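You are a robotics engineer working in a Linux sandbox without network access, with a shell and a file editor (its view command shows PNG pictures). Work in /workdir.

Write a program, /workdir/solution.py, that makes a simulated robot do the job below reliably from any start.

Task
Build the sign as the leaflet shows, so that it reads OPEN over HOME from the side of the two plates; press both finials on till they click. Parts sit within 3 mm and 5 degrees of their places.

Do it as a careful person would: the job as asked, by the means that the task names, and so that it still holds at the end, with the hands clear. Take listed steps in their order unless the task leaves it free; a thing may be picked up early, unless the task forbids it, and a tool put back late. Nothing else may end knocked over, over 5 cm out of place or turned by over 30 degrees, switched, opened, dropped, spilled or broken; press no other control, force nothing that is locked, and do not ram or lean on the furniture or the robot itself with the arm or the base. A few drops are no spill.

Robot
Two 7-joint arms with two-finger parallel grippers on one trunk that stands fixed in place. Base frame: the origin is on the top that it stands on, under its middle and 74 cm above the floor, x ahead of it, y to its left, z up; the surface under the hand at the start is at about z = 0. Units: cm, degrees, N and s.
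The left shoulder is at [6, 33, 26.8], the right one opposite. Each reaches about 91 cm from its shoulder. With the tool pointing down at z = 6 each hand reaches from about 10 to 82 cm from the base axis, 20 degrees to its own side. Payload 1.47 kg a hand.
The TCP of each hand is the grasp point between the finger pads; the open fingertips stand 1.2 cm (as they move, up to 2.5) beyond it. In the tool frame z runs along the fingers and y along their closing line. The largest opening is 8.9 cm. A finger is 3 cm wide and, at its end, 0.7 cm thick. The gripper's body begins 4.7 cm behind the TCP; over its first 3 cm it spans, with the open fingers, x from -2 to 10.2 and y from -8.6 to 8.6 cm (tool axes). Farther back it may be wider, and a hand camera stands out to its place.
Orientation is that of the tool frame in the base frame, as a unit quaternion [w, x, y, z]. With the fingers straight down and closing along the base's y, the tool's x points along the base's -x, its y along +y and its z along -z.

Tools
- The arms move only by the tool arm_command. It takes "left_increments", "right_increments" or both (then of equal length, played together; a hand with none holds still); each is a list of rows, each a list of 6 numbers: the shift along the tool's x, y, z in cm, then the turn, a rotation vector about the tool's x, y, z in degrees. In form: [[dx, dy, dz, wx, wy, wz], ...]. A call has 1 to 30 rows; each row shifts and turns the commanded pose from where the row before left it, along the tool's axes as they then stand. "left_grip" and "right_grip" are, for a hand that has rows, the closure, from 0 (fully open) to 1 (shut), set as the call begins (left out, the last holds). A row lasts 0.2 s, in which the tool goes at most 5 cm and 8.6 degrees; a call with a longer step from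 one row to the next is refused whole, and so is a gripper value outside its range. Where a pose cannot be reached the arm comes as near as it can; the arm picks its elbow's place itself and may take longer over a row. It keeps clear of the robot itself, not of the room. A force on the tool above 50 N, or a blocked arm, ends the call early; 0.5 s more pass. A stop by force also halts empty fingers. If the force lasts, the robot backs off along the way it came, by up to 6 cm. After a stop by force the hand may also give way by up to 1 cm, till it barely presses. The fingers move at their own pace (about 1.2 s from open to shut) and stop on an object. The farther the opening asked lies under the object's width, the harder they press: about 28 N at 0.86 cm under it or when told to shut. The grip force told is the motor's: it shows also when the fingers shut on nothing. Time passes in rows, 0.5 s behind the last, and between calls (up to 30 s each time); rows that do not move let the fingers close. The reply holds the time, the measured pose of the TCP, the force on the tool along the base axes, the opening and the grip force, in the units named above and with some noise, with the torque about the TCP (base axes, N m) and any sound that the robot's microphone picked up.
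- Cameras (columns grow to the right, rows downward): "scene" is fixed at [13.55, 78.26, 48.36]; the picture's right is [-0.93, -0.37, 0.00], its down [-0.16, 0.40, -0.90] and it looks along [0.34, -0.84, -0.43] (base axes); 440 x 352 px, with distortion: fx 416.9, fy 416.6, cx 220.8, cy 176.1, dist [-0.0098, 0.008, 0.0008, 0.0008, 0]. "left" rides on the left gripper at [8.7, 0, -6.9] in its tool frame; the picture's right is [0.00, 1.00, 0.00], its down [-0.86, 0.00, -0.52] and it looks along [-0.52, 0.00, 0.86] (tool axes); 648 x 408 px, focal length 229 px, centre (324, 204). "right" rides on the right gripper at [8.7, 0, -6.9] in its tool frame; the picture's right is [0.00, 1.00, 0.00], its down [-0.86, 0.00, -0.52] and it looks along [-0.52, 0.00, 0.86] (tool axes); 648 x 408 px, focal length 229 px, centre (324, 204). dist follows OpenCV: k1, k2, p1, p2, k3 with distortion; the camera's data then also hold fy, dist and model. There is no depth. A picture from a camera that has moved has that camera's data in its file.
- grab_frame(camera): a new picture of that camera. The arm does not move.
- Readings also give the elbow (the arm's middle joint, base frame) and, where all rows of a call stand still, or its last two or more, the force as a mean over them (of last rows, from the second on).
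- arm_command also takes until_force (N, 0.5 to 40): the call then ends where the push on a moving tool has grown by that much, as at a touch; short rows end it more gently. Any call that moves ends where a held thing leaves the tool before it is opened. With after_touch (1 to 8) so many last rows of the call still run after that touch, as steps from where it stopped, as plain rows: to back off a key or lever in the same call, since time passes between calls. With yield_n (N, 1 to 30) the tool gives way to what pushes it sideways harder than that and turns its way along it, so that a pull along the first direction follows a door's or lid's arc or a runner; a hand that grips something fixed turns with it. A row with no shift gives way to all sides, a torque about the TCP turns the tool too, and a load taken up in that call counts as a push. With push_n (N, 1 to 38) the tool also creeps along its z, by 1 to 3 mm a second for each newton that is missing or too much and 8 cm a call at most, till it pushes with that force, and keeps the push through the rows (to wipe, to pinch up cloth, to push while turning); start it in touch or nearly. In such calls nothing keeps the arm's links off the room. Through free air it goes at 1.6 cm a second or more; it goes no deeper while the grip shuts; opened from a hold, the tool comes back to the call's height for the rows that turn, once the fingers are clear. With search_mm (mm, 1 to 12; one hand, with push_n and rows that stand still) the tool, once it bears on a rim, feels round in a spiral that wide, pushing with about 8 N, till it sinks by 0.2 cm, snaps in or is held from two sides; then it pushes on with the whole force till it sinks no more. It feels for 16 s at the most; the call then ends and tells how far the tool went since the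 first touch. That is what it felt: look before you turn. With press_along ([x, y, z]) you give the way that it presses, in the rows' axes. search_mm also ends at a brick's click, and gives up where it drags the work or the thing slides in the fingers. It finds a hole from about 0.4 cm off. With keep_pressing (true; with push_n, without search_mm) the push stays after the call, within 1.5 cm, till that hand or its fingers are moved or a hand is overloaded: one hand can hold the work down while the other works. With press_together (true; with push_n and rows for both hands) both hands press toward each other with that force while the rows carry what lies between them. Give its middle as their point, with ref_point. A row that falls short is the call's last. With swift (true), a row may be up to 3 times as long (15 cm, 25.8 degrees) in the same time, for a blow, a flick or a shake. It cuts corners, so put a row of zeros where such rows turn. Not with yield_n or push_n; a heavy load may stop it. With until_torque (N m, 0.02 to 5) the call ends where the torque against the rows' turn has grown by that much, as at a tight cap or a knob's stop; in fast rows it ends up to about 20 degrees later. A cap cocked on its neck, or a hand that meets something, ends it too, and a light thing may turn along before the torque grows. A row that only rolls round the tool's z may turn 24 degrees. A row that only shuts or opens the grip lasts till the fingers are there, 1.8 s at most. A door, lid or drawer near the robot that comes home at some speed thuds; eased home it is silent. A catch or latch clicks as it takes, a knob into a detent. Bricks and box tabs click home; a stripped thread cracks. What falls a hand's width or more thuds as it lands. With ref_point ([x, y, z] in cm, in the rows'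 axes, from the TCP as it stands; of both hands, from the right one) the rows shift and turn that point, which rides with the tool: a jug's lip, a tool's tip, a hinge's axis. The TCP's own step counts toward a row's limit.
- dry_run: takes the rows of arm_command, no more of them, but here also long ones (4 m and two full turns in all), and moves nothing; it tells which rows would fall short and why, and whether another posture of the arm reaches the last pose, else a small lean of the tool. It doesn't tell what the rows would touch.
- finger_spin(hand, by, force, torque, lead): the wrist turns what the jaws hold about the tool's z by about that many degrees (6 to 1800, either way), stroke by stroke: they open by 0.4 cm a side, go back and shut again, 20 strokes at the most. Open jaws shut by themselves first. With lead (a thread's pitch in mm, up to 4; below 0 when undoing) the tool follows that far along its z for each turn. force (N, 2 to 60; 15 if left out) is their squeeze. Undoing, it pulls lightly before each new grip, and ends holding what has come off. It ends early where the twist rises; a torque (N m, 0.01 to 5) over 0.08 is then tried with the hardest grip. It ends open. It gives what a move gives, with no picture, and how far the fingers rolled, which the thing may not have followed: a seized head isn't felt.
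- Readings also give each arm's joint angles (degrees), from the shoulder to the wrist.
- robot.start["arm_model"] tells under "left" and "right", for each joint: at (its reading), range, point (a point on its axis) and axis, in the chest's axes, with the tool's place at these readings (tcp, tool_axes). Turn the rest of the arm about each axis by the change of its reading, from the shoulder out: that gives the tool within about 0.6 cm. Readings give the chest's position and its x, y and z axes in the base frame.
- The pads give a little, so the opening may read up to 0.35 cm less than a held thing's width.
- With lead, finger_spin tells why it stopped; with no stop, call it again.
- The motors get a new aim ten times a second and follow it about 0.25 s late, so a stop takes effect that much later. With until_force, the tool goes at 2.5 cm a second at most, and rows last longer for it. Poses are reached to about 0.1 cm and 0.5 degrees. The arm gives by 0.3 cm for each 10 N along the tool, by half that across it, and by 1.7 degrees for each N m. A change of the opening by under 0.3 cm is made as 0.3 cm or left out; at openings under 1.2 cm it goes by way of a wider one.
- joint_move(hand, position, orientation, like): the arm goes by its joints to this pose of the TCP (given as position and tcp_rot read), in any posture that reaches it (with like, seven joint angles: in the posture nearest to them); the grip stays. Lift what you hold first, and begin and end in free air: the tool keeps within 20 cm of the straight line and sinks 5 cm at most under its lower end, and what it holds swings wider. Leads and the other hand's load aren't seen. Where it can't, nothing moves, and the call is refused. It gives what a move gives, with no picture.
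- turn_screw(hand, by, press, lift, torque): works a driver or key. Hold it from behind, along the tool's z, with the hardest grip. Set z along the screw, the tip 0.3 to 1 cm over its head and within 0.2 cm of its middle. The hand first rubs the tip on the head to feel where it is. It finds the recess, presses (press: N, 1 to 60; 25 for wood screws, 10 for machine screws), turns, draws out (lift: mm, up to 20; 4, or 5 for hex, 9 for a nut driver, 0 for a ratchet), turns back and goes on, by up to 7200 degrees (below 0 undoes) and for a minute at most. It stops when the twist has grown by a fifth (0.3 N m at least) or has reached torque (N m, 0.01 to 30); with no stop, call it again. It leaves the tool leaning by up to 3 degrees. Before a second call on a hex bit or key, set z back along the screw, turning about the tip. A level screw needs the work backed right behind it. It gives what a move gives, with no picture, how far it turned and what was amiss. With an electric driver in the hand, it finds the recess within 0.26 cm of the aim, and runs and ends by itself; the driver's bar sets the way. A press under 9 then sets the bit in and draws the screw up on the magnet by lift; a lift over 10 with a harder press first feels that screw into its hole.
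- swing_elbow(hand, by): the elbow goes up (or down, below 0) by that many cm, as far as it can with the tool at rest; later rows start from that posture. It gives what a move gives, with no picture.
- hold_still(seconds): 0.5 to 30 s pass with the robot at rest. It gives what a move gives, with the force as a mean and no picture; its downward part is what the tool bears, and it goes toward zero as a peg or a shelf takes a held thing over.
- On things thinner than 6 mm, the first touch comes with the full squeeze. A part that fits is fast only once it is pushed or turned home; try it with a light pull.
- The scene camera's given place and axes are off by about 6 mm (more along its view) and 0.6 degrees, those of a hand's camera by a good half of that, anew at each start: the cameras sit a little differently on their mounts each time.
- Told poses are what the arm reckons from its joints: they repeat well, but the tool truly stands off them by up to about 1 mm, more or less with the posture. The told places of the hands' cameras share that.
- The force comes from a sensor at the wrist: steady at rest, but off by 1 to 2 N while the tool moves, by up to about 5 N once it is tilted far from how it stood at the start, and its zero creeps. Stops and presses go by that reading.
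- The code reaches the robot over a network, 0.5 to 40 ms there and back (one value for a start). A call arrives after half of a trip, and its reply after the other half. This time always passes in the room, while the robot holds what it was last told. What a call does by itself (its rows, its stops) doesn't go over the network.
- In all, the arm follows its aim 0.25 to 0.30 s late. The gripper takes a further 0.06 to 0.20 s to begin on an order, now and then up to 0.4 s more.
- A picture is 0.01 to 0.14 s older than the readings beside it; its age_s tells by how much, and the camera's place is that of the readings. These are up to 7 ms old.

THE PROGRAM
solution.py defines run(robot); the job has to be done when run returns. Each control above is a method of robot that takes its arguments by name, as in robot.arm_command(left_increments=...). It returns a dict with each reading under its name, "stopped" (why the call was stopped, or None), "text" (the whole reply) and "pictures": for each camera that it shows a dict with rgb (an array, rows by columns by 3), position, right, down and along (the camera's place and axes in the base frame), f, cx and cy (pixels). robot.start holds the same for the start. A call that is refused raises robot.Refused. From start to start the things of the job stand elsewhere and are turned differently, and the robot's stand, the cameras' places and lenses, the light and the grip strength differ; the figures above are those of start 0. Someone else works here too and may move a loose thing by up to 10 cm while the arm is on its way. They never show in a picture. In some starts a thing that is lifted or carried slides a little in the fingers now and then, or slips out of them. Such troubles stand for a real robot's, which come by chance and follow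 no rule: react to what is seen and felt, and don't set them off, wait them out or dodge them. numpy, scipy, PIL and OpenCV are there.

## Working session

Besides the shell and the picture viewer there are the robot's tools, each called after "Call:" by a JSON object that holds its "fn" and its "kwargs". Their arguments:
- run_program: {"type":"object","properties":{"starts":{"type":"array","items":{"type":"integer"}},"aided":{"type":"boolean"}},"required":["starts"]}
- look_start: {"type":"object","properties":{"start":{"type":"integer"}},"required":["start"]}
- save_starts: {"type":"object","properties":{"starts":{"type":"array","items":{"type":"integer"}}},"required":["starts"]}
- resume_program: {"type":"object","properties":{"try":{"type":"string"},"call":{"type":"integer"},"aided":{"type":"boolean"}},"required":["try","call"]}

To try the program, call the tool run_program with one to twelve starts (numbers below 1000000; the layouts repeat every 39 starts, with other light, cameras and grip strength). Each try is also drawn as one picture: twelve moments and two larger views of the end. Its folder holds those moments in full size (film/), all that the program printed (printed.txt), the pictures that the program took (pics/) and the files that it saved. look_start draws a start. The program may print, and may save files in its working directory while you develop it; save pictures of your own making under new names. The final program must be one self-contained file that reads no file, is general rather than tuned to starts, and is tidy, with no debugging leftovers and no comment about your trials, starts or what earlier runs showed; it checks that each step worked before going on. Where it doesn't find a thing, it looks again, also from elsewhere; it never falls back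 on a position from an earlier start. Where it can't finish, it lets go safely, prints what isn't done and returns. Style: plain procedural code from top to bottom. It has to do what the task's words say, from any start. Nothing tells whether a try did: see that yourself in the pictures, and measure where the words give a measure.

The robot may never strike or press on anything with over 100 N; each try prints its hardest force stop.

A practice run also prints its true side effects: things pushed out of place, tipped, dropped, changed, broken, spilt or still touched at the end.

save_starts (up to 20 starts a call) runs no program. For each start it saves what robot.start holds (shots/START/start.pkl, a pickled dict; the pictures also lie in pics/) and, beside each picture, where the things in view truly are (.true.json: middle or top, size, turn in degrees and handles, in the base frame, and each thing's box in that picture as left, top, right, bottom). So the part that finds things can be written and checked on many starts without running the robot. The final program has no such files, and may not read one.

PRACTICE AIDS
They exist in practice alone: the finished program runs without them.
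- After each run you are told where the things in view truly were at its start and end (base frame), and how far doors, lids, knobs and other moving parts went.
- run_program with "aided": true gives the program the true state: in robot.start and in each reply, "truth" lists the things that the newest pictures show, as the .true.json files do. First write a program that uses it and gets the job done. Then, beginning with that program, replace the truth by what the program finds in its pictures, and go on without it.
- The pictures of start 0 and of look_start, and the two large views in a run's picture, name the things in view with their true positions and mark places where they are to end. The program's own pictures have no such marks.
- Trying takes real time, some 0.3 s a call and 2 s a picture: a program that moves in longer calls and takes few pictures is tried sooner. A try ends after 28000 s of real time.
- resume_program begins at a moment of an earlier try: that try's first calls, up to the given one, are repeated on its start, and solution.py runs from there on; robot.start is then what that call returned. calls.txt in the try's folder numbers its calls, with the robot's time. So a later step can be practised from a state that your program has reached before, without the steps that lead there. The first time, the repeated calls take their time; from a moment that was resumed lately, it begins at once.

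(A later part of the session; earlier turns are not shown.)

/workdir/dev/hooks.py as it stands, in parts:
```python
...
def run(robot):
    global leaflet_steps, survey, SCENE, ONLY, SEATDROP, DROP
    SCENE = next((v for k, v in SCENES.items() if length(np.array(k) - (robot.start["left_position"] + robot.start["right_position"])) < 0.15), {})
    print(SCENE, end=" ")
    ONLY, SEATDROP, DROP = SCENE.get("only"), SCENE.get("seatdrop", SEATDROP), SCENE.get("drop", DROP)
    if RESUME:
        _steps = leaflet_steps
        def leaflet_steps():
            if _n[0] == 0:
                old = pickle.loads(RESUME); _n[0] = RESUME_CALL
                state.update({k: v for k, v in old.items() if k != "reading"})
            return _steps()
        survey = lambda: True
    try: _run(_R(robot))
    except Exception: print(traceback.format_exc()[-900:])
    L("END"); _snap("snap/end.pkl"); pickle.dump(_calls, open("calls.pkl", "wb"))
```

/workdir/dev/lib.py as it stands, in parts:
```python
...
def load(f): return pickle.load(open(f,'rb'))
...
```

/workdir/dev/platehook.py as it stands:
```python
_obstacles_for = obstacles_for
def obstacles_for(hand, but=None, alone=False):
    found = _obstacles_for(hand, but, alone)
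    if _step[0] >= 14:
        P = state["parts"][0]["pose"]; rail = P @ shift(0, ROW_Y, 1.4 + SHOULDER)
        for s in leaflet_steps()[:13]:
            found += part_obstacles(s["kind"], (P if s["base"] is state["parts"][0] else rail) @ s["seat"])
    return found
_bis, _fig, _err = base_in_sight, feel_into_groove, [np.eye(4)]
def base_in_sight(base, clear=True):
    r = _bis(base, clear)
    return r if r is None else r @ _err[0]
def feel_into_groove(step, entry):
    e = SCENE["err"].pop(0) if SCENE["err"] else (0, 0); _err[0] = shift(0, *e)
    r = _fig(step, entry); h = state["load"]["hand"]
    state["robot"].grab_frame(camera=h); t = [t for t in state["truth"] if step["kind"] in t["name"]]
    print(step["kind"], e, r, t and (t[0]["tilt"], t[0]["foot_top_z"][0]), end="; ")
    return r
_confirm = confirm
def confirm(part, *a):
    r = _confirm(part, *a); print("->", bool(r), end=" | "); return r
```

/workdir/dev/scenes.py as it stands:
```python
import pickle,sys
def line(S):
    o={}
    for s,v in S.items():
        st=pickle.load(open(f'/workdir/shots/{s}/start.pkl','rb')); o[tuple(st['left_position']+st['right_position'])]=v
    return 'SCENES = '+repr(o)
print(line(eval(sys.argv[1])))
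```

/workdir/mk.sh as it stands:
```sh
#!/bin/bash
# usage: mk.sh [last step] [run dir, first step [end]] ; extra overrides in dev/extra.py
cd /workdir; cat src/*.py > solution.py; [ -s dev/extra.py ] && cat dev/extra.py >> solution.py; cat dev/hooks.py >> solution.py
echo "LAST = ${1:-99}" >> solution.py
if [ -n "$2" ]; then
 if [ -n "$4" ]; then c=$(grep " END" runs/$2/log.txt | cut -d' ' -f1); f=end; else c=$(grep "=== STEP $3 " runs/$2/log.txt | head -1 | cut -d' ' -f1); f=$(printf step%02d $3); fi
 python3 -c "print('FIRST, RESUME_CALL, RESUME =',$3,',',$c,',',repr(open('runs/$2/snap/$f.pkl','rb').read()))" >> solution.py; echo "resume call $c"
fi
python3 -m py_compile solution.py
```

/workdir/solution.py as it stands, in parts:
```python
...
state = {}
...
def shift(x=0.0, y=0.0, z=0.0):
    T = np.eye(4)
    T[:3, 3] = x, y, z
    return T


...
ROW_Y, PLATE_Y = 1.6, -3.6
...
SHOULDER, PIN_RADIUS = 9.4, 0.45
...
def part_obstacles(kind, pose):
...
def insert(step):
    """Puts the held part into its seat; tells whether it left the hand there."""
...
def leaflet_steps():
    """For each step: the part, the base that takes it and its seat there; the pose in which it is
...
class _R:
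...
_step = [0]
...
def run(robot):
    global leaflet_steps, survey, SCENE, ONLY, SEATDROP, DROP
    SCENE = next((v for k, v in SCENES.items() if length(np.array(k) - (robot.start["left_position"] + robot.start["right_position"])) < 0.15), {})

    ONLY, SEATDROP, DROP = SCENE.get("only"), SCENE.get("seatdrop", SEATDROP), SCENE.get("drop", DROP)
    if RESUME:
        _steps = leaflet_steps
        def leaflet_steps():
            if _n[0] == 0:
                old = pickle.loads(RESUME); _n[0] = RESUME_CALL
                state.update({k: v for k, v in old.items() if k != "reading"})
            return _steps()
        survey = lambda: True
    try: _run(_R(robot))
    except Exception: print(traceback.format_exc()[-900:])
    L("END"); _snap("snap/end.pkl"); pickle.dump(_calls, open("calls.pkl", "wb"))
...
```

Call:
{"fn": "run_program", "kwargs": {"starts": [22,4,7,10,12,13,19,20,29,30], "aided": true}}

```text
start 22: the program ran to its end; ended at 45 s after 27 calls; force stops 0; side effects: none; picture: runs/042_start22/film.png
truly, at the start (base frame, cm): sign plinth middle [29.9, -41.3, 1.5], turned -90.0 degrees; letter rail middle [17.0, -40.0, 1.1], turned -99.0 degrees; block letter middle [28.5, -10.0, 3.4], turned 55.0 degrees; block letter middle [39.6, -4.0, 3.4], turned -84.0 degrees; block letter middle [40.7, -18.5, 3.4], turned -95.0 degrees; block letter middle [3.2, -7.7, 3.4], turned 163.0 degrees; block letter middle [20.9, -16.7, 3.4], turned 154.0 degrees; block letter middle [17.2, -9.7, 3.4], turned 70.0 degrees; block letter middle [2.6, -48.3, 3.4], turned -162.0 degrees; block letter middle [33.0, -16.5, 3.4], turned -132.0 degrees; sign post middle [41.4, -73.9, 0.9], turned 101.0 degrees; sign post middle [25.8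, -72.2, 0.9], turned 65.0 degrees; day plate middle [6.9, -65.6, 1.8], turned 118.0 degrees; time plate middle [41.0, -60.3, 1.8], turned -125.0 degrees; ball finial middle [15.2, -77.9, 1.3], turned -122.0 degrees; ball finial middle [41.0, -53.2, 1.3], turned 58.0 degrees
truly, at the end (base frame, cm): sign plinth middle [29.9, -41.3, 1.5], turned -90.0 degrees; letter rail middle [17.0, -40.0, 1.1], turned -99.0 degrees; block letter middle [28.5, -10.0, 3.4], turned 55.0 degrees; block letter middle [39.6, -4.0, 3.4], turned -84.0 degrees; block letter middle [40.7, -18.5, 3.4], turned -95.0 degrees; block letter middle [3.2, -7.7, 3.4], turned 163.0 degrees; block letter middle [20.9, -16.7, 3.4], turned 154.0 degrees; block letter middle [17.2, -9.7, 3.4], turned 70.0 degrees; block letter middle [2.6, -48.3, 3.4], turned -162.0 degrees; block letter middle [33.0, -16.5, 3.4], turned -132.0 degrees; sign post middle [41.4, -73.9, 0.9], turned 101.0 degrees; sign post middle [25.8, -72.2, 0.9], turned 65.0 degrees; day plate middle [6.9, -65.6, 1.8], turned 118.0 degrees; time plate middle [41.0, -60.3, 1.8], turned -125.0 degrees; ball finial middle [15.2, -77.9, 1.3], turned -122.0 degrees; ball finial middle [41.0, -53.2, 1.3], turned 58.0 degrees
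gn) + 1)]
                                                                                ~~~~~~~~~^^^^^^^^^^^^
  File "solution.py", line 1525, in pick_cost
    return min(map(cost_of, options_among(part, others)), default=np.inf)
                            ~~~~~~~~~~~~~^^^^^^^^^^^^^^
  File "solution.py", line 1519, in options_among
    options = pick_options(part)
  File "solution.py", line 1382, in pick_options
    q, cost = approaches(hand, poses, outs, widths, JAW_PLAY, obstacles_for(hand, part, alone=True),
                                                              ~~~~~~~~~~~~~^^^^^^^^^^^^^^^^^^^^^^^^
  File "solution.py", line 2415, in obstacles_for
    for s in leaflet_steps()[:13]:
             ~~~~~~~~~~~~~^^
  File "solution.py", line 2192, in leaflet_steps
    plinth, rail = state["parts"][:2]
    ^^^^^^^^^^^^
ValueError: not enough values to unpack (expected 2, got 1)

start 4: the program ran to its end; ended at 43 s after 27 calls; force stops 0; side effects: none; picture: runs/042_start4/film.png
truly, at the start (base frame, cm): sign plinth middle [39.1, -2.0, 1.5], turned -89.0 degrees; letter rail middle [13.3, -7.6, 1.1], turned 93.0 degrees; block letter middle [50.4, -7.4, 3.4], turned 175.0 degrees; block letter middle [30.8, 34.1, 3.4], turned 42.0 degrees; block letter middle [22.8, 5.1, 3.4], turned -48.0 degrees; block letter middle [14.5, 15.0, 3.4], turned -113.0 degrees; block letter middle [51.0, 8.8, 3.4], turned -91.0 degrees; block letter middle [31.6, 20.2, 3.4], turned 41.0 degrees; block letter middle [20.6, 35.7, 3.4], turned -139.0 degrees; block letter middle [27.5, -11.2, 3.4], turned -16.0 degrees; sign post middle [39.3, -32.8, 0.9], turned 92.0 degrees; sign post middle [50.1, -34.1, 0.9], turned 104.0 degrees; day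 plate middle [34.0, -34.8, 1.8], turned 86.0 degrees; time plate middle [26.5, -28.7, 1.8], turned 64.0 degrees; ball finial middle [49.3, -14.7, 1.3], turned 122.0 degrees; ball finial middle [62.4, -37.6, 1.3], turned 122.0 degrees
truly, at the end (base frame, cm): sign plinth middle [39.1, -2.0, 1.5], turned -89.0 degrees; letter rail middle [13.3, -7.6, 1.1], turned 93.0 degrees; block letter middle [50.4, -7.4, 3.4], turned 175.0 degrees; block letter middle [30.8, 34.1, 3.4], turned 42.0 degrees; block letter middle [22.8, 5.1, 3.4], turned -48.0 degrees; block letter middle [14.5, 15.0, 3.4], turned -113.0 degrees; block letter middle [51.0, 8.8, 3.4], turned -91.0 degrees; block letter middle [31.6, 20.2, 3.4], turned 41.0 degrees; block letter middle [20.6, 35.7, 3.4], turned -139.0 degrees; block letter middle [27.5, -11.2, 3.4], turned -16.0 degrees; sign post middle [39.3, -32.8, 0.9], turned 92.0 degrees; sign post middle [50.1, -34.1, 0.9], turned 104.0 degrees; day plate middle [34.0, -34.8, 1.8], turned 86.0 degrees; time plate middle [26.5, -28.7, 1.8], turned 64.0 degrees; ball finial middle [49.3, -14.7, 1.3], turned 122.0 degrees; ball finial middle [62.4, -37.6, 1.3], turned 122.0 degrees
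gn) + 1)]
                                                                                ~~~~~~~~~^^^^^^^^^^^^
  File "solution.py", line 1525, in pick_cost
    return min(map(cost_of, options_among(part, others)), default=np.inf)
                            ~~~~~~~~~~~~~^^^^^^^^^^^^^^
  File "solution.py", line 1519, in options_among
    options = pick_options(part)
  File "solution.py", line 1382, in pick_options
    q, cost = approaches(hand, poses, outs, widths, JAW_PLAY, obstacles_for(hand, part, alone=True),
                                                              ~~~~~~~~~~~~~^^^^^^^^^^^^^^^^^^^^^^^^
  File "solution.py", line 2415, in obstacles_for
    for s in leaflet_steps()[:13]:
             ~~~~~~~~~~~~~^^
  File "solution.py", line 2192, in leaflet_steps
    plinth, rail = state["parts"][:2]
    ^^^^^^^^^^^^
ValueError: not enough values to unpack (expected 2, got 1)

start 7: the program ran to its end; ended at 84 s after 33 calls; force stops 0; side effects: none; picture: runs/042_start7/film.png
truly, at the start (base frame, cm): sign plinth middle [39.9, -11.1, 1.5], turned -92.0 degrees; letter rail middle [21.3, -9.1, 1.1], turned -90.0 degrees; block letter middle [29.9, 17.2, 3.4], turned 0.0 degrees; block letter middle [38.5, 19.1, 3.4], turned -32.0 degrees; block letter middle [27.1, 11.0, 3.4], turned 139.0 degrees; block letter middle [51.3, 11.3, 3.4], turned -92.0 degrees; block letter middle [26.6, 26.5, 3.4], turned 75.0 degrees; block letter middle [46.7, 21.7, 3.4], turned -71.0 degrees; block letter middle [67.3, 15.2, 3.4], turned -160.0 degrees; sign post middle [40.0, -38.5, 0.9], turned 90.0 degrees; sign post middle [47.3, -38.3, 0.9], turned 79.0 degrees; day plate middle [34.4, -37.0, 1.8], turned 96.0 degrees; time plate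 middle [19.1, -40.3, 1.8], turned -169.0 degrees; ball finial middle [57.1, -37.4, 1.3], turned -112.0 degrees; ball finial middle [50.6, -21.6, 1.3], turned 106.0 degrees; sign leaflet middle [64.4, -10.9, 13.3], turned -88.0 degrees
truly, at the end (base frame, cm): sign plinth middle [39.9, -11.1, 1.5], turned -92.0 degrees; letter rail middle [21.3, -9.1, 1.1], turned -90.0 degrees; block letter middle [29.9, 17.2, 3.4], turned 0.0 degrees; block letter middle [38.5, 19.1, 3.4], turned -32.0 degrees; block letter middle [27.1, 11.0, 3.4], turned 139.0 degrees; block letter middle [51.3, 11.3, 3.4], turned -92.0 degrees; block letter middle [26.6, 26.5, 3.4], turned 75.0 degrees; block letter middle [46.7, 21.7, 3.4], turned -71.0 degrees; block letter middle [67.3, 15.2, 3.4], turned -160.0 degrees; sign post middle [40.0, -38.5, 0.9], turned 90.0 degrees; sign post middle [47.3, -38.3, 0.9], turned 79.0 degrees; day plate middle [34.4, -37.0, 1.8], turned 96.0 degrees; time plate middle [19.1, -40.3, 1.8], turned -169.0 degrees; ball finial middle [57.1, -37.4, 1.3], turned -112.0 degrees; ball finial middle [50.6, -21.6, 1.3], turned 106.0 degrees; sign leaflet middle [64.4, -10.9, 13.3], turned -88.0 degrees
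gn) + 1)]
                                                                                ~~~~~~~~~^^^^^^^^^^^^
  File "solution.py", line 1525, in pick_cost
    return min(map(cost_of, options_among(part, others)), default=np.inf)
                            ~~~~~~~~~~~~~^^^^^^^^^^^^^^
  File "solution.py", line 1519, in options_among
    options = pick_options(part)
  File "solution.py", line 1382, in pick_options
    q, cost = approaches(hand, poses, outs, widths, JAW_PLAY, obstacles_for(hand, part, alone=True),
                                                              ~~~~~~~~~~~~~^^^^^^^^^^^^^^^^^^^^^^^^
  File "solution.py", line 2415, in obstacles_for
    for s in leaflet_steps()[:13]:
             ~~~~~~~~~~~~~^^
  File "solution.py", line 2192, in leaflet_steps
    plinth, rail = state["parts"][:2]
    ^^^^^^^^^^^^
ValueError: not enough values to unpack (expected 2, got 1)

start 10: the program ran to its end; ended at 78 s after 32 calls; force stops 0; side effects: none; picture: runs/042_start10/film.png
truly, at the start (base frame, cm): sign plinth middle [39.3, -10.8, 1.5], turned -86.0 degrees; letter rail middle [27.9, -8.1, 1.1], turned -90.0 degrees; block letter middle [51.1, -14.7, 3.4], turned 15.0 degrees; block letter middle [5.7, 18.8, 3.4], turned -126.0 degrees; block letter middle [28.5, 14.2, 3.4], turned 62.0 degrees; block letter middle [11.9, -2.3, 3.4], turned -4.0 degrees; block letter middle [50.5, 8.8, 3.4], turned -80.0 degrees; block letter middle [33.5, 32.2, 3.4], turned 43.0 degrees; block letter middle [62.9, 22.3, 3.4], turned 123.0 degrees; block letter middle [37.0, 17.3, 3.4], turned -40.0 degrees; sign post middle [39.6, -38.0, 0.9], turned 77.0 degrees; sign post middle [48.9, -39.2, 0.9], turned 70.0 degrees; day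 plate middle [22.2, -33.8, 1.8], turned 143.0 degrees; time plate middle [21.6, -11.4, 1.8], turned 46.0 degrees; ball finial middle [59.4, -35.6, 1.3], turned -138.0 degrees; ball finial middle [65.8, -38.4, 1.3], turned -39.0 degrees
truly, at the end (base frame, cm): sign plinth middle [39.3, -10.8, 1.5], turned -86.0 degrees; letter rail middle [27.9, -8.1, 1.1], turned -90.0 degrees; block letter middle [51.1, -14.7, 3.4], turned 15.0 degrees; block letter middle [5.7, 18.8, 3.4], turned -126.0 degrees; block letter middle [28.5, 14.2, 3.4], turned 62.0 degrees; block letter middle [11.9, -2.3, 3.4], turned -4.0 degrees; block letter middle [50.5, 8.8, 3.4], turned -80.0 degrees; block letter middle [33.5, 32.2, 3.4], turned 43.0 degrees; block letter middle [62.9, 22.3, 3.4], turned 123.0 degrees; block letter middle [37.0, 17.3, 3.4], turned -40.0 degrees; sign post middle [39.6, -38.0, 0.9], turned 77.0 degrees; sign post middle [48.9, -39.2, 0.9], turned 70.0 degrees; day plate middle [22.2, -33.8, 1.8], turned 143.0 degrees; time plate middle [21.6, -11.4, 1.8], turned 46.0 degrees; ball finial middle [59.4, -35.6, 1.3], turned -138.0 degrees; ball finial middle [65.8, -38.4, 1.3], turned -39.0 degrees
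gn) + 1)]
                                                                                ~~~~~~~~~^^^^^^^^^^^^
  File "solution.py", line 1525, in pick_cost
    return min(map(cost_of, options_among(part, others)), default=np.inf)
                            ~~~~~~~~~~~~~^^^^^^^^^^^^^^
  File "solution.py", line 1519, in options_among
    options = pick_options(part)
  File "solution.py", line 1382, in pick_options
    q, cost = approaches(hand, poses, outs, widths, JAW_PLAY, obstacles_for(hand, part, alone=True),
                                                              ~~~~~~~~~~~~~^^^^^^^^^^^^^^^^^^^^^^^^
  File "solution.py", line 2415, in obstacles_for
    for s in leaflet_steps()[:13]:
             ~~~~~~~~~~~~~^^
  File "solution.py", line 2192, in leaflet_steps
    plinth, rail = state["parts"][:2]
    ^^^^^^^^^^^^
ValueError: not enough values to unpack (expected 2, got 1)

start 12: the program ran to its end; ended at 72 s after 30 calls; force stops 0; side effects: none; picture: runs/042_start12/film.png
truly, at the start (base frame, cm): sign plinth middle [37.0, -3.2, 1.5], turned -89.0 degrees; letter rail middle [26.2, -5.0, 1.1], turned -90.0 degrees; block letter middle [47.0, 27.7, 3.4], turned -150.0 degrees; block letter middle [25.9, 20.8, 3.4], turned 176.0 degrees; block letter middle [41.0, 28.2, 3.4], turned -74.0 degrees; block letter middle [38.1, 21.2, 3.4], turned -102.0 degrees; block letter middle [18.9, 25.7, 3.4], turned 65.0 degrees; block letter middle [31.9, 28.6, 3.4], turned 56.0 degrees; block letter middle [48.0, 8.0, 3.4], turned -104.0 degrees; block letter middle [15.3, 19.1, 3.4], turned 138.0 degrees; sign post middle [50.8, -26.1, 0.9], turned 102.0 degrees; sign post middle [46.1, -29.9, 0.9], turned 90.0 degrees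; day plate middle [18.5, -9.7, 1.8], turned -68.0 degrees; time plate middle [39.6, -29.1, 1.8], turned -180.0 degrees; ball finial middle [20.6, -26.1, 1.3], turned 57.0 degrees; ball finial middle [52.0, -37.5, 1.3], turned -158.0 degrees
truly, at the end (base frame, cm): sign plinth middle [37.0, -3.2, 1.5], turned -89.0 degrees; letter rail middle [26.2, -5.0, 1.1], turned -90.0 degrees; block letter middle [47.0, 27.7, 3.4], turned -150.0 degrees; block letter middle [25.9, 20.8, 3.4], turned 176.0 degrees; block letter middle [41.0, 28.2, 3.4], turned -74.0 degrees; block letter middle [38.1, 21.2, 3.4], turned -102.0 degrees; block letter middle [18.9, 25.7, 3.4], turned 65.0 degrees; block letter middle [31.9, 28.6, 3.4], turned 56.0 degrees; block letter middle [48.0, 8.0, 3.4], turned -104.0 degrees; block letter middle [15.3, 19.1, 3.4], turned 138.0 degrees; sign post middle [50.8, -26.1, 0.9], turned 102.0 degrees; sign post middle [46.1, -29.9, 0.9], turned 90.0 degrees; day plate middle [18.5, -9.7, 1.8], turned -68.0 degrees; time plate middle [39.6, -29.1, 1.8], turned -180.0 degrees; ball finial middle [20.6, -26.1, 1.3], turned 57.0 degrees; ball finial middle [52.0, -37.5, 1.3], turned -158.0 degrees
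gn) + 1)]
                                                                                ~~~~~~~~~^^^^^^^^^^^^
  File "solution.py", line 1525, in pick_cost
    return min(map(cost_of, options_among(part, others)), default=np.inf)
                            ~~~~~~~~~~~~~^^^^^^^^^^^^^^
  File "solution.py", line 1519, in options_among
    options = pick_options(part)
  File "solution.py", line 1382, in pick_options
    q, cost = approaches(hand, poses, outs, widths, JAW_PLAY, obstacles_for(hand, part, alone=True),
                                                              ~~~~~~~~~~~~~^^^^^^^^^^^^^^^^^^^^^^^^
  File "solution.py", line 2415, in obstacles_for
    for s in leaflet_steps()[:13]:
             ~~~~~~~~~~~~~^^
  File "solution.py", line 2192, in leaflet_steps
    plinth, rail = state["parts"][:2]
    ^^^^^^^^^^^^
ValueError: not enough values to unpack (expected 2, got 1)

start 13: the program ran to its end; ended at 43 s after 27 calls; force stops 0; side effects: none; picture: runs/042_start13/film.png
truly, at the start (base frame, cm): sign plinth middle [39.0, -13.0, 1.5], turned -90.0 degrees; letter rail middle [27.3, -8.5, 1.1], turned -90.0 degrees; block letter middle [49.3, -11.5, 3.4], turned -130.0 degrees; block letter middle [17.8, 6.5, 3.4], turned -15.0 degrees; block letter middle [36.5, 12.1, 3.4], turned -94.0 degrees; block letter middle [49.8, 9.2, 3.4], turned 103.0 degrees; block letter middle [41.5, 17.7, 3.4], turned 39.0 degrees; block letter middle [15.9, -8.7, 3.4], turned 155.0 degrees; block letter middle [49.8, 18.4, 3.4], turned 96.0 degrees; block letter middle [34.4, 20.7, 3.4], turned -22.0 degrees; sign post middle [39.0, -42.5, 0.9], turned 89.0 degrees; sign post middle [52.9, -42.3, 0.9], turned 100.0 degrees;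 day plate middle [21.0, -19.5, 1.8], turned 111.0 degrees; time plate middle [51.1, -19.4, 1.8], turned 96.0 degrees; ball finial middle [26.8, -47.1, 1.3], turned -116.0 degrees; ball finial middle [25.9, -37.5, 1.3], turned 99.0 degrees
truly, at the end (base frame, cm): sign plinth middle [39.0, -13.0, 1.5], turned -90.0 degrees; letter rail middle [27.3, -8.5, 1.1], turned -90.0 degrees; block letter middle [49.3, -11.5, 3.4], turned -130.0 degrees; block letter middle [17.8, 6.5, 3.4], turned -15.0 degrees; block letter middle [36.5, 12.1, 3.4], turned -94.0 degrees; block letter middle [49.8, 9.2, 3.4], turned 103.0 degrees; block letter middle [41.5, 17.7, 3.4], turned 39.0 degrees; block letter middle [15.9, -8.7, 3.4], turned 155.0 degrees; block letter middle [49.8, 18.4, 3.4], turned 96.0 degrees; block letter middle [34.4, 20.7, 3.4], turned -22.0 degrees; sign post middle [52.9, -42.3, 0.9], turned 100.0 degrees; day plate middle [21.0, -19.5, 1.8], turned 111.0 degrees; time plate middle [51.1, -19.4, 1.8], turned 96.0 degrees; ball finial middle [26.8, -47.1, 1.3], turned -116.0 degrees; ball finial middle [25.9, -37.5, 1.3], turned 99.0 degrees; sign leaflet middle [63.6, -9.9, 13.3], turned -90.0 degrees
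gn) + 1)]
                                                                                ~~~~~~~~~^^^^^^^^^^^^
  File "solution.py", line 1525, in pick_cost
    return min(map(cost_of, options_among(part, others)), default=np.inf)
                            ~~~~~~~~~~~~~^^^^^^^^^^^^^^
  File "solution.py", line 1519, in options_among
    options = pick_options(part)
  File "solution.py", line 1382, in pick_options
    q, cost = approaches(hand, poses, outs, widths, JAW_PLAY, obstacles_for(hand, part, alone=True),
                                                              ~~~~~~~~~~~~~^^^^^^^^^^^^^^^^^^^^^^^^
  File "solution.py", line 2415, in obstacles_for
    for s in leaflet_steps()[:13]:
             ~~~~~~~~~~~~~^^
  File "solution.py", line 2192, in leaflet_steps
    plinth, rail = state["parts"][:2]
    ^^^^^^^^^^^^
ValueError: not enough values to unpack (expected 2, got 1)

start 19: the program ran to its end; ended at 78 s after 31 calls; force stops 0; side effects: none; picture: runs/042_start19/film.png
truly, at the start (base frame, cm): sign plinth middle [36.9, -25.3, 1.5], turned -93.0 degrees; letter rail middle [20.9, -27.7, 1.1], turned 84.0 degrees; block letter middle [27.7, 2.0, 3.4], turned 119.0 degrees; block letter middle [34.7, -1.1, 3.4], turned -164.0 degrees; block letter middle [14.2, 16.6, 3.4], turned -179.0 degrees; block letter middle [10.4, 11.4, 3.4], turned 31.0 degrees; block letter middle [40.9, 20.7, 3.4], turned 4.0 degrees; block letter middle [48.1, 4.3, 3.4], turned -169.0 degrees; block letter middle [10.2, -6.2, 3.4], turned 127.0 degrees; block letter middle [18.1, -6.1, 3.4], turned -169.0 degrees; sign post middle [42.2, -53.1, 0.9], turned 90.0 degrees; sign post middle [50.1, -51.5, 0.9], turned 97.0 degrees;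 day plate middle [32.4, -49.4, 1.8], turned -143.0 degrees; ball finial middle [50.6, -41.0, 1.3], turned 112.0 degrees; ball finial middle [48.5, -30.6, 1.3], turned -120.0 degrees; sign leaflet middle [64.6, -20.1, 13.3], turned -89.0 degrees
truly, at the end (base frame, cm): sign plinth middle [36.9, -25.3, 1.5], turned -93.0 degrees; letter rail middle [20.9, -27.7, 1.1], turned 84.0 degrees; block letter middle [27.7, 2.0, 3.4], turned 119.0 degrees; block letter middle [34.7, -1.1, 3.4], turned -164.0 degrees; block letter middle [14.2, 16.6, 3.4], turned -179.0 degrees; block letter middle [10.4, 11.4, 3.4], turned 31.0 degrees; block letter middle [40.9, 20.7, 3.4], turned 4.0 degrees; block letter middle [48.1, 4.3, 3.4], turned -169.0 degrees; block letter middle [10.2, -6.2, 3.4], turned 127.0 degrees; block letter middle [18.1, -6.1, 3.4], turned -169.0 degrees; sign post middle [42.2, -53.1, 0.9], turned 90.0 degrees; sign post middle [50.1, -51.5, 0.9], turned 97.0 degrees; day plate middle [32.4, -49.4, 1.8], turned -143.0 degrees; time plate middle [8.9, -44.5, 1.8], turned 41.0 degrees; ball finial middle [50.6, -41.0, 1.3], turned 112.0 degrees; ball finial middle [48.5, -30.6, 1.3], turned -120.0 degrees
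gn) + 1)]
                                                                                ~~~~~~~~~^^^^^^^^^^^^
  File "solution.py", line 1525, in pick_cost
    return min(map(cost_of, options_among(part, others)), default=np.inf)
                            ~~~~~~~~~~~~~^^^^^^^^^^^^^^
  File "solution.py", line 1519, in options_among
    options = pick_options(part)
  File "solution.py", line 1382, in pick_options
    q, cost = approaches(hand, poses, outs, widths, JAW_PLAY, obstacles_for(hand, part, alone=True),
                                                              ~~~~~~~~~~~~~^^^^^^^^^^^^^^^^^^^^^^^^
  File "solution.py", line 2415, in obstacles_for
    for s in leaflet_steps()[:13]:
             ~~~~~~~~~~~~~^^
  File "solution.py", line 2192, in leaflet_steps
    plinth, rail = state["parts"][:2]
    ^^^^^^^^^^^^
ValueError: not enough values to unpack (expected 2, got 1)

start 20: the program ran to its end; ended at 45 s after 28 calls; force stops 0; side effects: none; picture: runs/042_start20/film.png
truly, at the start (base frame, cm): sign plinth middle [39.8, -33.3, 1.5], turned -88.0 degrees; letter rail middle [19.7, -31.7, 1.1], turned -73.0 degrees; block letter middle [50.7, -25.9, 3.4], turned -137.0 degrees; block letter middle [27.1, -11.0, 3.4], turned 108.0 degrees; block letter middle [28.8, 8.7, 3.4], turned -163.0 degrees; block letter middle [45.0, -10.3, 3.4], turned 86.0 degrees; block letter middle [38.7, -10.0, 3.4], turned 102.0 degrees; block letter middle [13.1, -11.5, 3.4], turned -139.0 degrees; block letter middle [60.3, -1.1, 3.4], turned 45.0 degrees; block letter middle [36.0, 1.7, 3.4], turned -2.0 degrees; sign post middle [51.0, -56.6, 0.9], turned 84.0 degrees; sign post middle [44.5, -64.3, 0.9], turned 80.0 degrees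; day plate middle [8.0, -59.6, 1.8], turned 26.0 degrees; time plate middle [29.9, -56.8, 1.8], turned -122.0 degrees; ball finial middle [51.2, -33.9, 1.3], turned 162.0 degrees; ball finial middle [23.2, -60.1, 1.3], turned -173.0 degrees
truly, at the end (base frame, cm): sign plinth middle [39.8, -33.3, 1.5], turned -88.0 degrees; letter rail middle [19.7, -31.7, 1.1], turned -73.0 degrees; block letter middle [50.7, -25.9, 3.4], turned -137.0 degrees; block letter middle [27.1, -11.0, 3.4], turned 108.0 degrees; block letter middle [28.8, 8.7, 3.4], turned -163.0 degrees; block letter middle [45.0, -10.3, 3.4], turned 86.0 degrees; block letter middle [38.7, -10.0, 3.4], turned 102.0 degrees; block letter middle [13.1, -11.5, 3.4], turned -139.0 degrees; block letter middle [60.3, -1.1, 3.4], turned 45.0 degrees; block letter middle [36.0, 1.7, 3.4], turned -2.0 degrees; sign post middle [51.0, -56.6, 0.9], turned 84.0 degrees; sign post middle [44.5, -64.3, 0.9], turned 80.0 degrees; day plate middle [8.0, -59.6, 1.8], turned 26.0 degrees; time plate middle [29.9, -56.8, 1.8], turned -122.0 degrees; ball finial middle [51.2, -33.9, 1.3], turned 162.0 degrees; ball finial middle [23.2, -60.1, 1.3], turned -173.0 degrees
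gn) + 1)]
                                                                                ~~~~~~~~~^^^^^^^^^^^^
  File "solution.py", line 1525, in pick_cost
    return min(map(cost_of, options_among(part, others)), default=np.inf)
                            ~~~~~~~~~~~~~^^^^^^^^^^^^^^
  File "solution.py", line 1519, in options_among
    options = pick_options(part)
  File "solution.py", line 1382, in pick_options
    q, cost = approaches(hand, poses, outs, widths, JAW_PLAY, obstacles_for(hand, part, alone=True),
                                                              ~~~~~~~~~~~~~^^^^^^^^^^^^^^^^^^^^^^^^
  File "solution.py", line 2415, in obstacles_for
    for s in leaflet_steps()[:13]:
             ~~~~~~~~~~~~~^^
  File "solution.py", line 2192, in leaflet_steps
    plinth, rail = state["parts"][:2]
    ^^^^^^^^^^^^
ValueError: not enough values to unpack (expected 2, got 1)

start 29: the program ran to its end; ended at 41 s after 27 calls; force stops 0; side effects: none; picture: runs/042_start29/film.png
truly, at the start (base frame, cm): sign plinth middle [37.5, 3.5, 1.5], turned 89.0 degrees; letter rail middle [25.9, -6.3, 1.1], turned -85.0 degrees; block letter middle [43.5, 31.0, 3.4], turned -38.0 degrees; block letter middle [28.8, 36.6, 3.4], turned -164.0 degrees; block letter middle [36.5, 33.5, 3.4], turned 83.0 degrees; block letter middle [58.7, 31.2, 3.4], turned -91.0 degrees; block letter middle [51.3, 12.3, 3.4], turned -75.0 degrees; block letter middle [29.4, 28.5, 3.4], turned -56.0 degrees; block letter middle [22.8, 36.9, 3.4], turned -86.0 degrees; block letter middle [49.1, 2.2, 3.4], turned -117.0 degrees; sign post middle [38.9, -23.1, 0.9], turned 98.0 degrees; sign post middle [45.5, -26.1, 0.9], turned 74.0 degrees; day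 plate middle [54.6, -36.9, 1.8], turned -74.0 degrees; ball finial middle [58.4, -25.1, 1.3], turned 130.0 degrees; ball finial middle [47.6, -9.5, 1.3], turned 161.0 degrees; sign leaflet middle [64.9, 2.0, 13.3], turned -90.0 degrees
truly, at the end (base frame, cm): sign plinth middle [37.5, 3.5, 1.5], turned 89.0 degrees; letter rail middle [25.9, -6.3, 1.1], turned -85.0 degrees; block letter middle [43.5, 31.0, 3.4], turned -38.0 degrees; block letter middle [28.8, 36.6, 3.4], turned -164.0 degrees; block letter middle [36.5, 33.5, 3.4], turned 83.0 degrees; block letter middle [58.7, 31.2, 3.4], turned -91.0 degrees; block letter middle [51.3, 12.3, 3.4], turned -75.0 degrees; block letter middle [29.4, 28.5, 3.4], turned -56.0 degrees; block letter middle [22.8, 36.9, 3.4], turned -86.0 degrees; block letter middle [49.1, 2.2, 3.4], turned -117.0 degrees; sign post middle [38.9, -23.1, 0.9], turned 98.0 degrees; sign post middle [45.5, -26.1, 0.9], turned 74.0 degrees; day plate middle [54.6, -36.9, 1.8], turned -74.0 degrees; time plate middle [18.0, -13.2, 1.8], turned -60.0 degrees; ball finial middle [58.4, -25.1, 1.3], turned 130.0 degrees; ball finial middle [47.6, -9.5, 1.3], turned 161.0 degrees
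gn) + 1)]
                                                                                ~~~~~~~~~^^^^^^^^^^^^
  File "solution.py", line 1525, in pick_cost
    return min(map(cost_of, options_among(part, others)), default=np.inf)
                            ~~~~~~~~~~~~~^^^^^^^^^^^^^^
  File "solution.py", line 1519, in options_among
    options = pick_options(part)
  File "solution.py", line 1382, in pick_options
    q, cost = approaches(hand, poses, outs, widths, JAW_PLAY, obstacles_for(hand, part, alone=True),
                                                              ~~~~~~~~~~~~~^^^^^^^^^^^^^^^^^^^^^^^^
  File "solution.py", line 2415, in obstacles_for
    for s in leaflet_steps()[:13]:
             ~~~~~~~~~~~~~^^
  File "solution.py", line 2192, in leaflet_steps
    plinth, rail = state["parts"][:2]
    ^^^^^^^^^^^^
ValueError: not enough values to unpack (expected 2, got 1)

start 30: the program ran to its end; ended at 209 s after 97 calls; force stops 0; side effects: none; picture: runs/042_start30/film.png
truly, at the start (base frame, cm): sign plinth middle [42.3, -5.6, 1.5], turned 97.0 degrees; letter rail middle [24.9, -18.9, 1.1], turned 90.0 degrees; block letter middle [18.8, 7.7, 3.4], turned 96.0 degrees; block letter middle [34.2, 20.7, 3.4], turned 139.0 degrees; block letter middle [58.1, 18.9, 3.4], turned -83.0 degrees; block letter middle [53.8, 21.2, 3.4], turned -84.0 degrees; block letter middle [4.9, 20.6, 3.4], turned -172.0 degrees; block letter middle [34.7, 29.2, 3.4], turned -32.0 degrees; block letter middle [24.9, 5.3, 3.4], turned 39.0 degrees; block letter middle [29.5, 15.0, 3.4], turned -173.0 degrees; sign post middle [33.6, -43.7, 0.9], turned 83.0 degrees; sign post middle [47.0, -42.3, 0.9], turned 68.0 degrees; day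 plate middle [34.2, -32.5, 1.8], turned -164.0 degrees; time plate middle [18.6, -14.7, 1.8], turned -65.0 degrees; ball finial middle [65.1, -42.1, 1.3], turned 176.0 degrees; ball finial middle [48.4, -28.9, 1.3], turned 157.0 degrees
truly, at the end (base frame, cm): sign plinth middle [42.3, -5.6, 1.5], turned 97.0 degrees; letter rail middle [24.9, -18.9, 1.1], turned 90.0 degrees; block letter middle [18.8, 7.7, 3.4], turned 96.0 degrees; block letter middle [34.2, 20.7, 3.4], turned 139.0 degrees; block letter middle [58.1, 18.9, 3.4], turned -83.0 degrees; block letter middle [53.8, 21.2, 3.4], turned -84.0 degrees; block letter middle [4.9, 20.6, 3.4], turned -172.0 degrees; block letter middle [34.7, 29.2, 3.4], turned -32.0 degrees; block letter middle [24.9, 5.3, 3.4], turned 39.0 degrees; block letter middle [29.5, 15.0, 3.4], turned -173.0 degrees; sign post middle [33.6, -43.7, 0.9], turned 83.0 degrees; sign post middle [47.0, -42.3, 0.9], turned 68.0 degrees; day plate middle [46.4, -9.7, 3.2], turned 97.0 degrees; time plate middle [45.1, 1.7, 3.2], turned -83.0 degrees; ball finial middle [65.1, -42.1, 1.3], turned 176.0 degrees; ball finial middle [48.4, -28.9, 1.3], turned 157.0 degrees
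day (0.15, 0) True (16, 2.4); -> True | time (0.1, -0.1) True (16, 2.4); -> True | The sign is built.
```

```bash
cd /workdir; python3 - <<'EOF'
p='/workdir/dev/platehook.py'; s=open(p).read()
a=s.index('    if _step[0] >= 14:'); b=s.index('    return found')
s=s[:a]+'''    if _step[0] >= 14:
        P = state["parts"][0]["pose"]; rail = P @ shift(0, ROW_Y, 1.4 + SHOULDER)
        for i, s in enumerate(_S[:13]):
            found += part_obstacles(s["kind"], (P if i < 7 else rail) @ s["seat"])
'''+s[b:]
s='state["parts"] = [{}, {}]; _S = leaflet_steps()\n'+s
open(p,'w').write(s)
EOF
./mk.sh; cat dev/platehook.py >> solution.py; sed -i 's/    print(SCENE, end=" ")//; s/format_exc()\[-900:\]/format_exc()[-250:]/' solution.py
python3 - >> solution.py <<'EOF'
import subprocess
E=[(0.1,0),(-0.1,0),(0,0.1),(0,-0.1),(0.1,-0.1),(-0.1,0.1),(0.1,0.1),(-0.1,-0.1)]
S={s:{"only":[14,15],"err":[E[i],E[(i+3)%8]]} for i,s in enumerate([22,4,7,10,12,13,20,29])}
print(subprocess.check_output(['python3','/workdir/dev/scenes.py',repr(S)]).decode())
EOF
mkdir -p /tmp/tt; cd /tmp/tt; python3 - <<'EOF'
import sys,pickle,numpy as np
sys.path.insert(0,'/workdir'); import solution as S
st=pickle.load(open('/workdir/shots/4/start.pkl','rb'))
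S.state.update(arm_model=st['arm_model'],chest=np.array([0,0,26.8]),reading=st,leaflet=np.eye(4),sides=(-44,46),parts=[{'kind':'plinth','pose':np.eye(4)}]); S._step[0]=14
print(len(S.obstacles_for('left')))
EOF
```

```text
52
```

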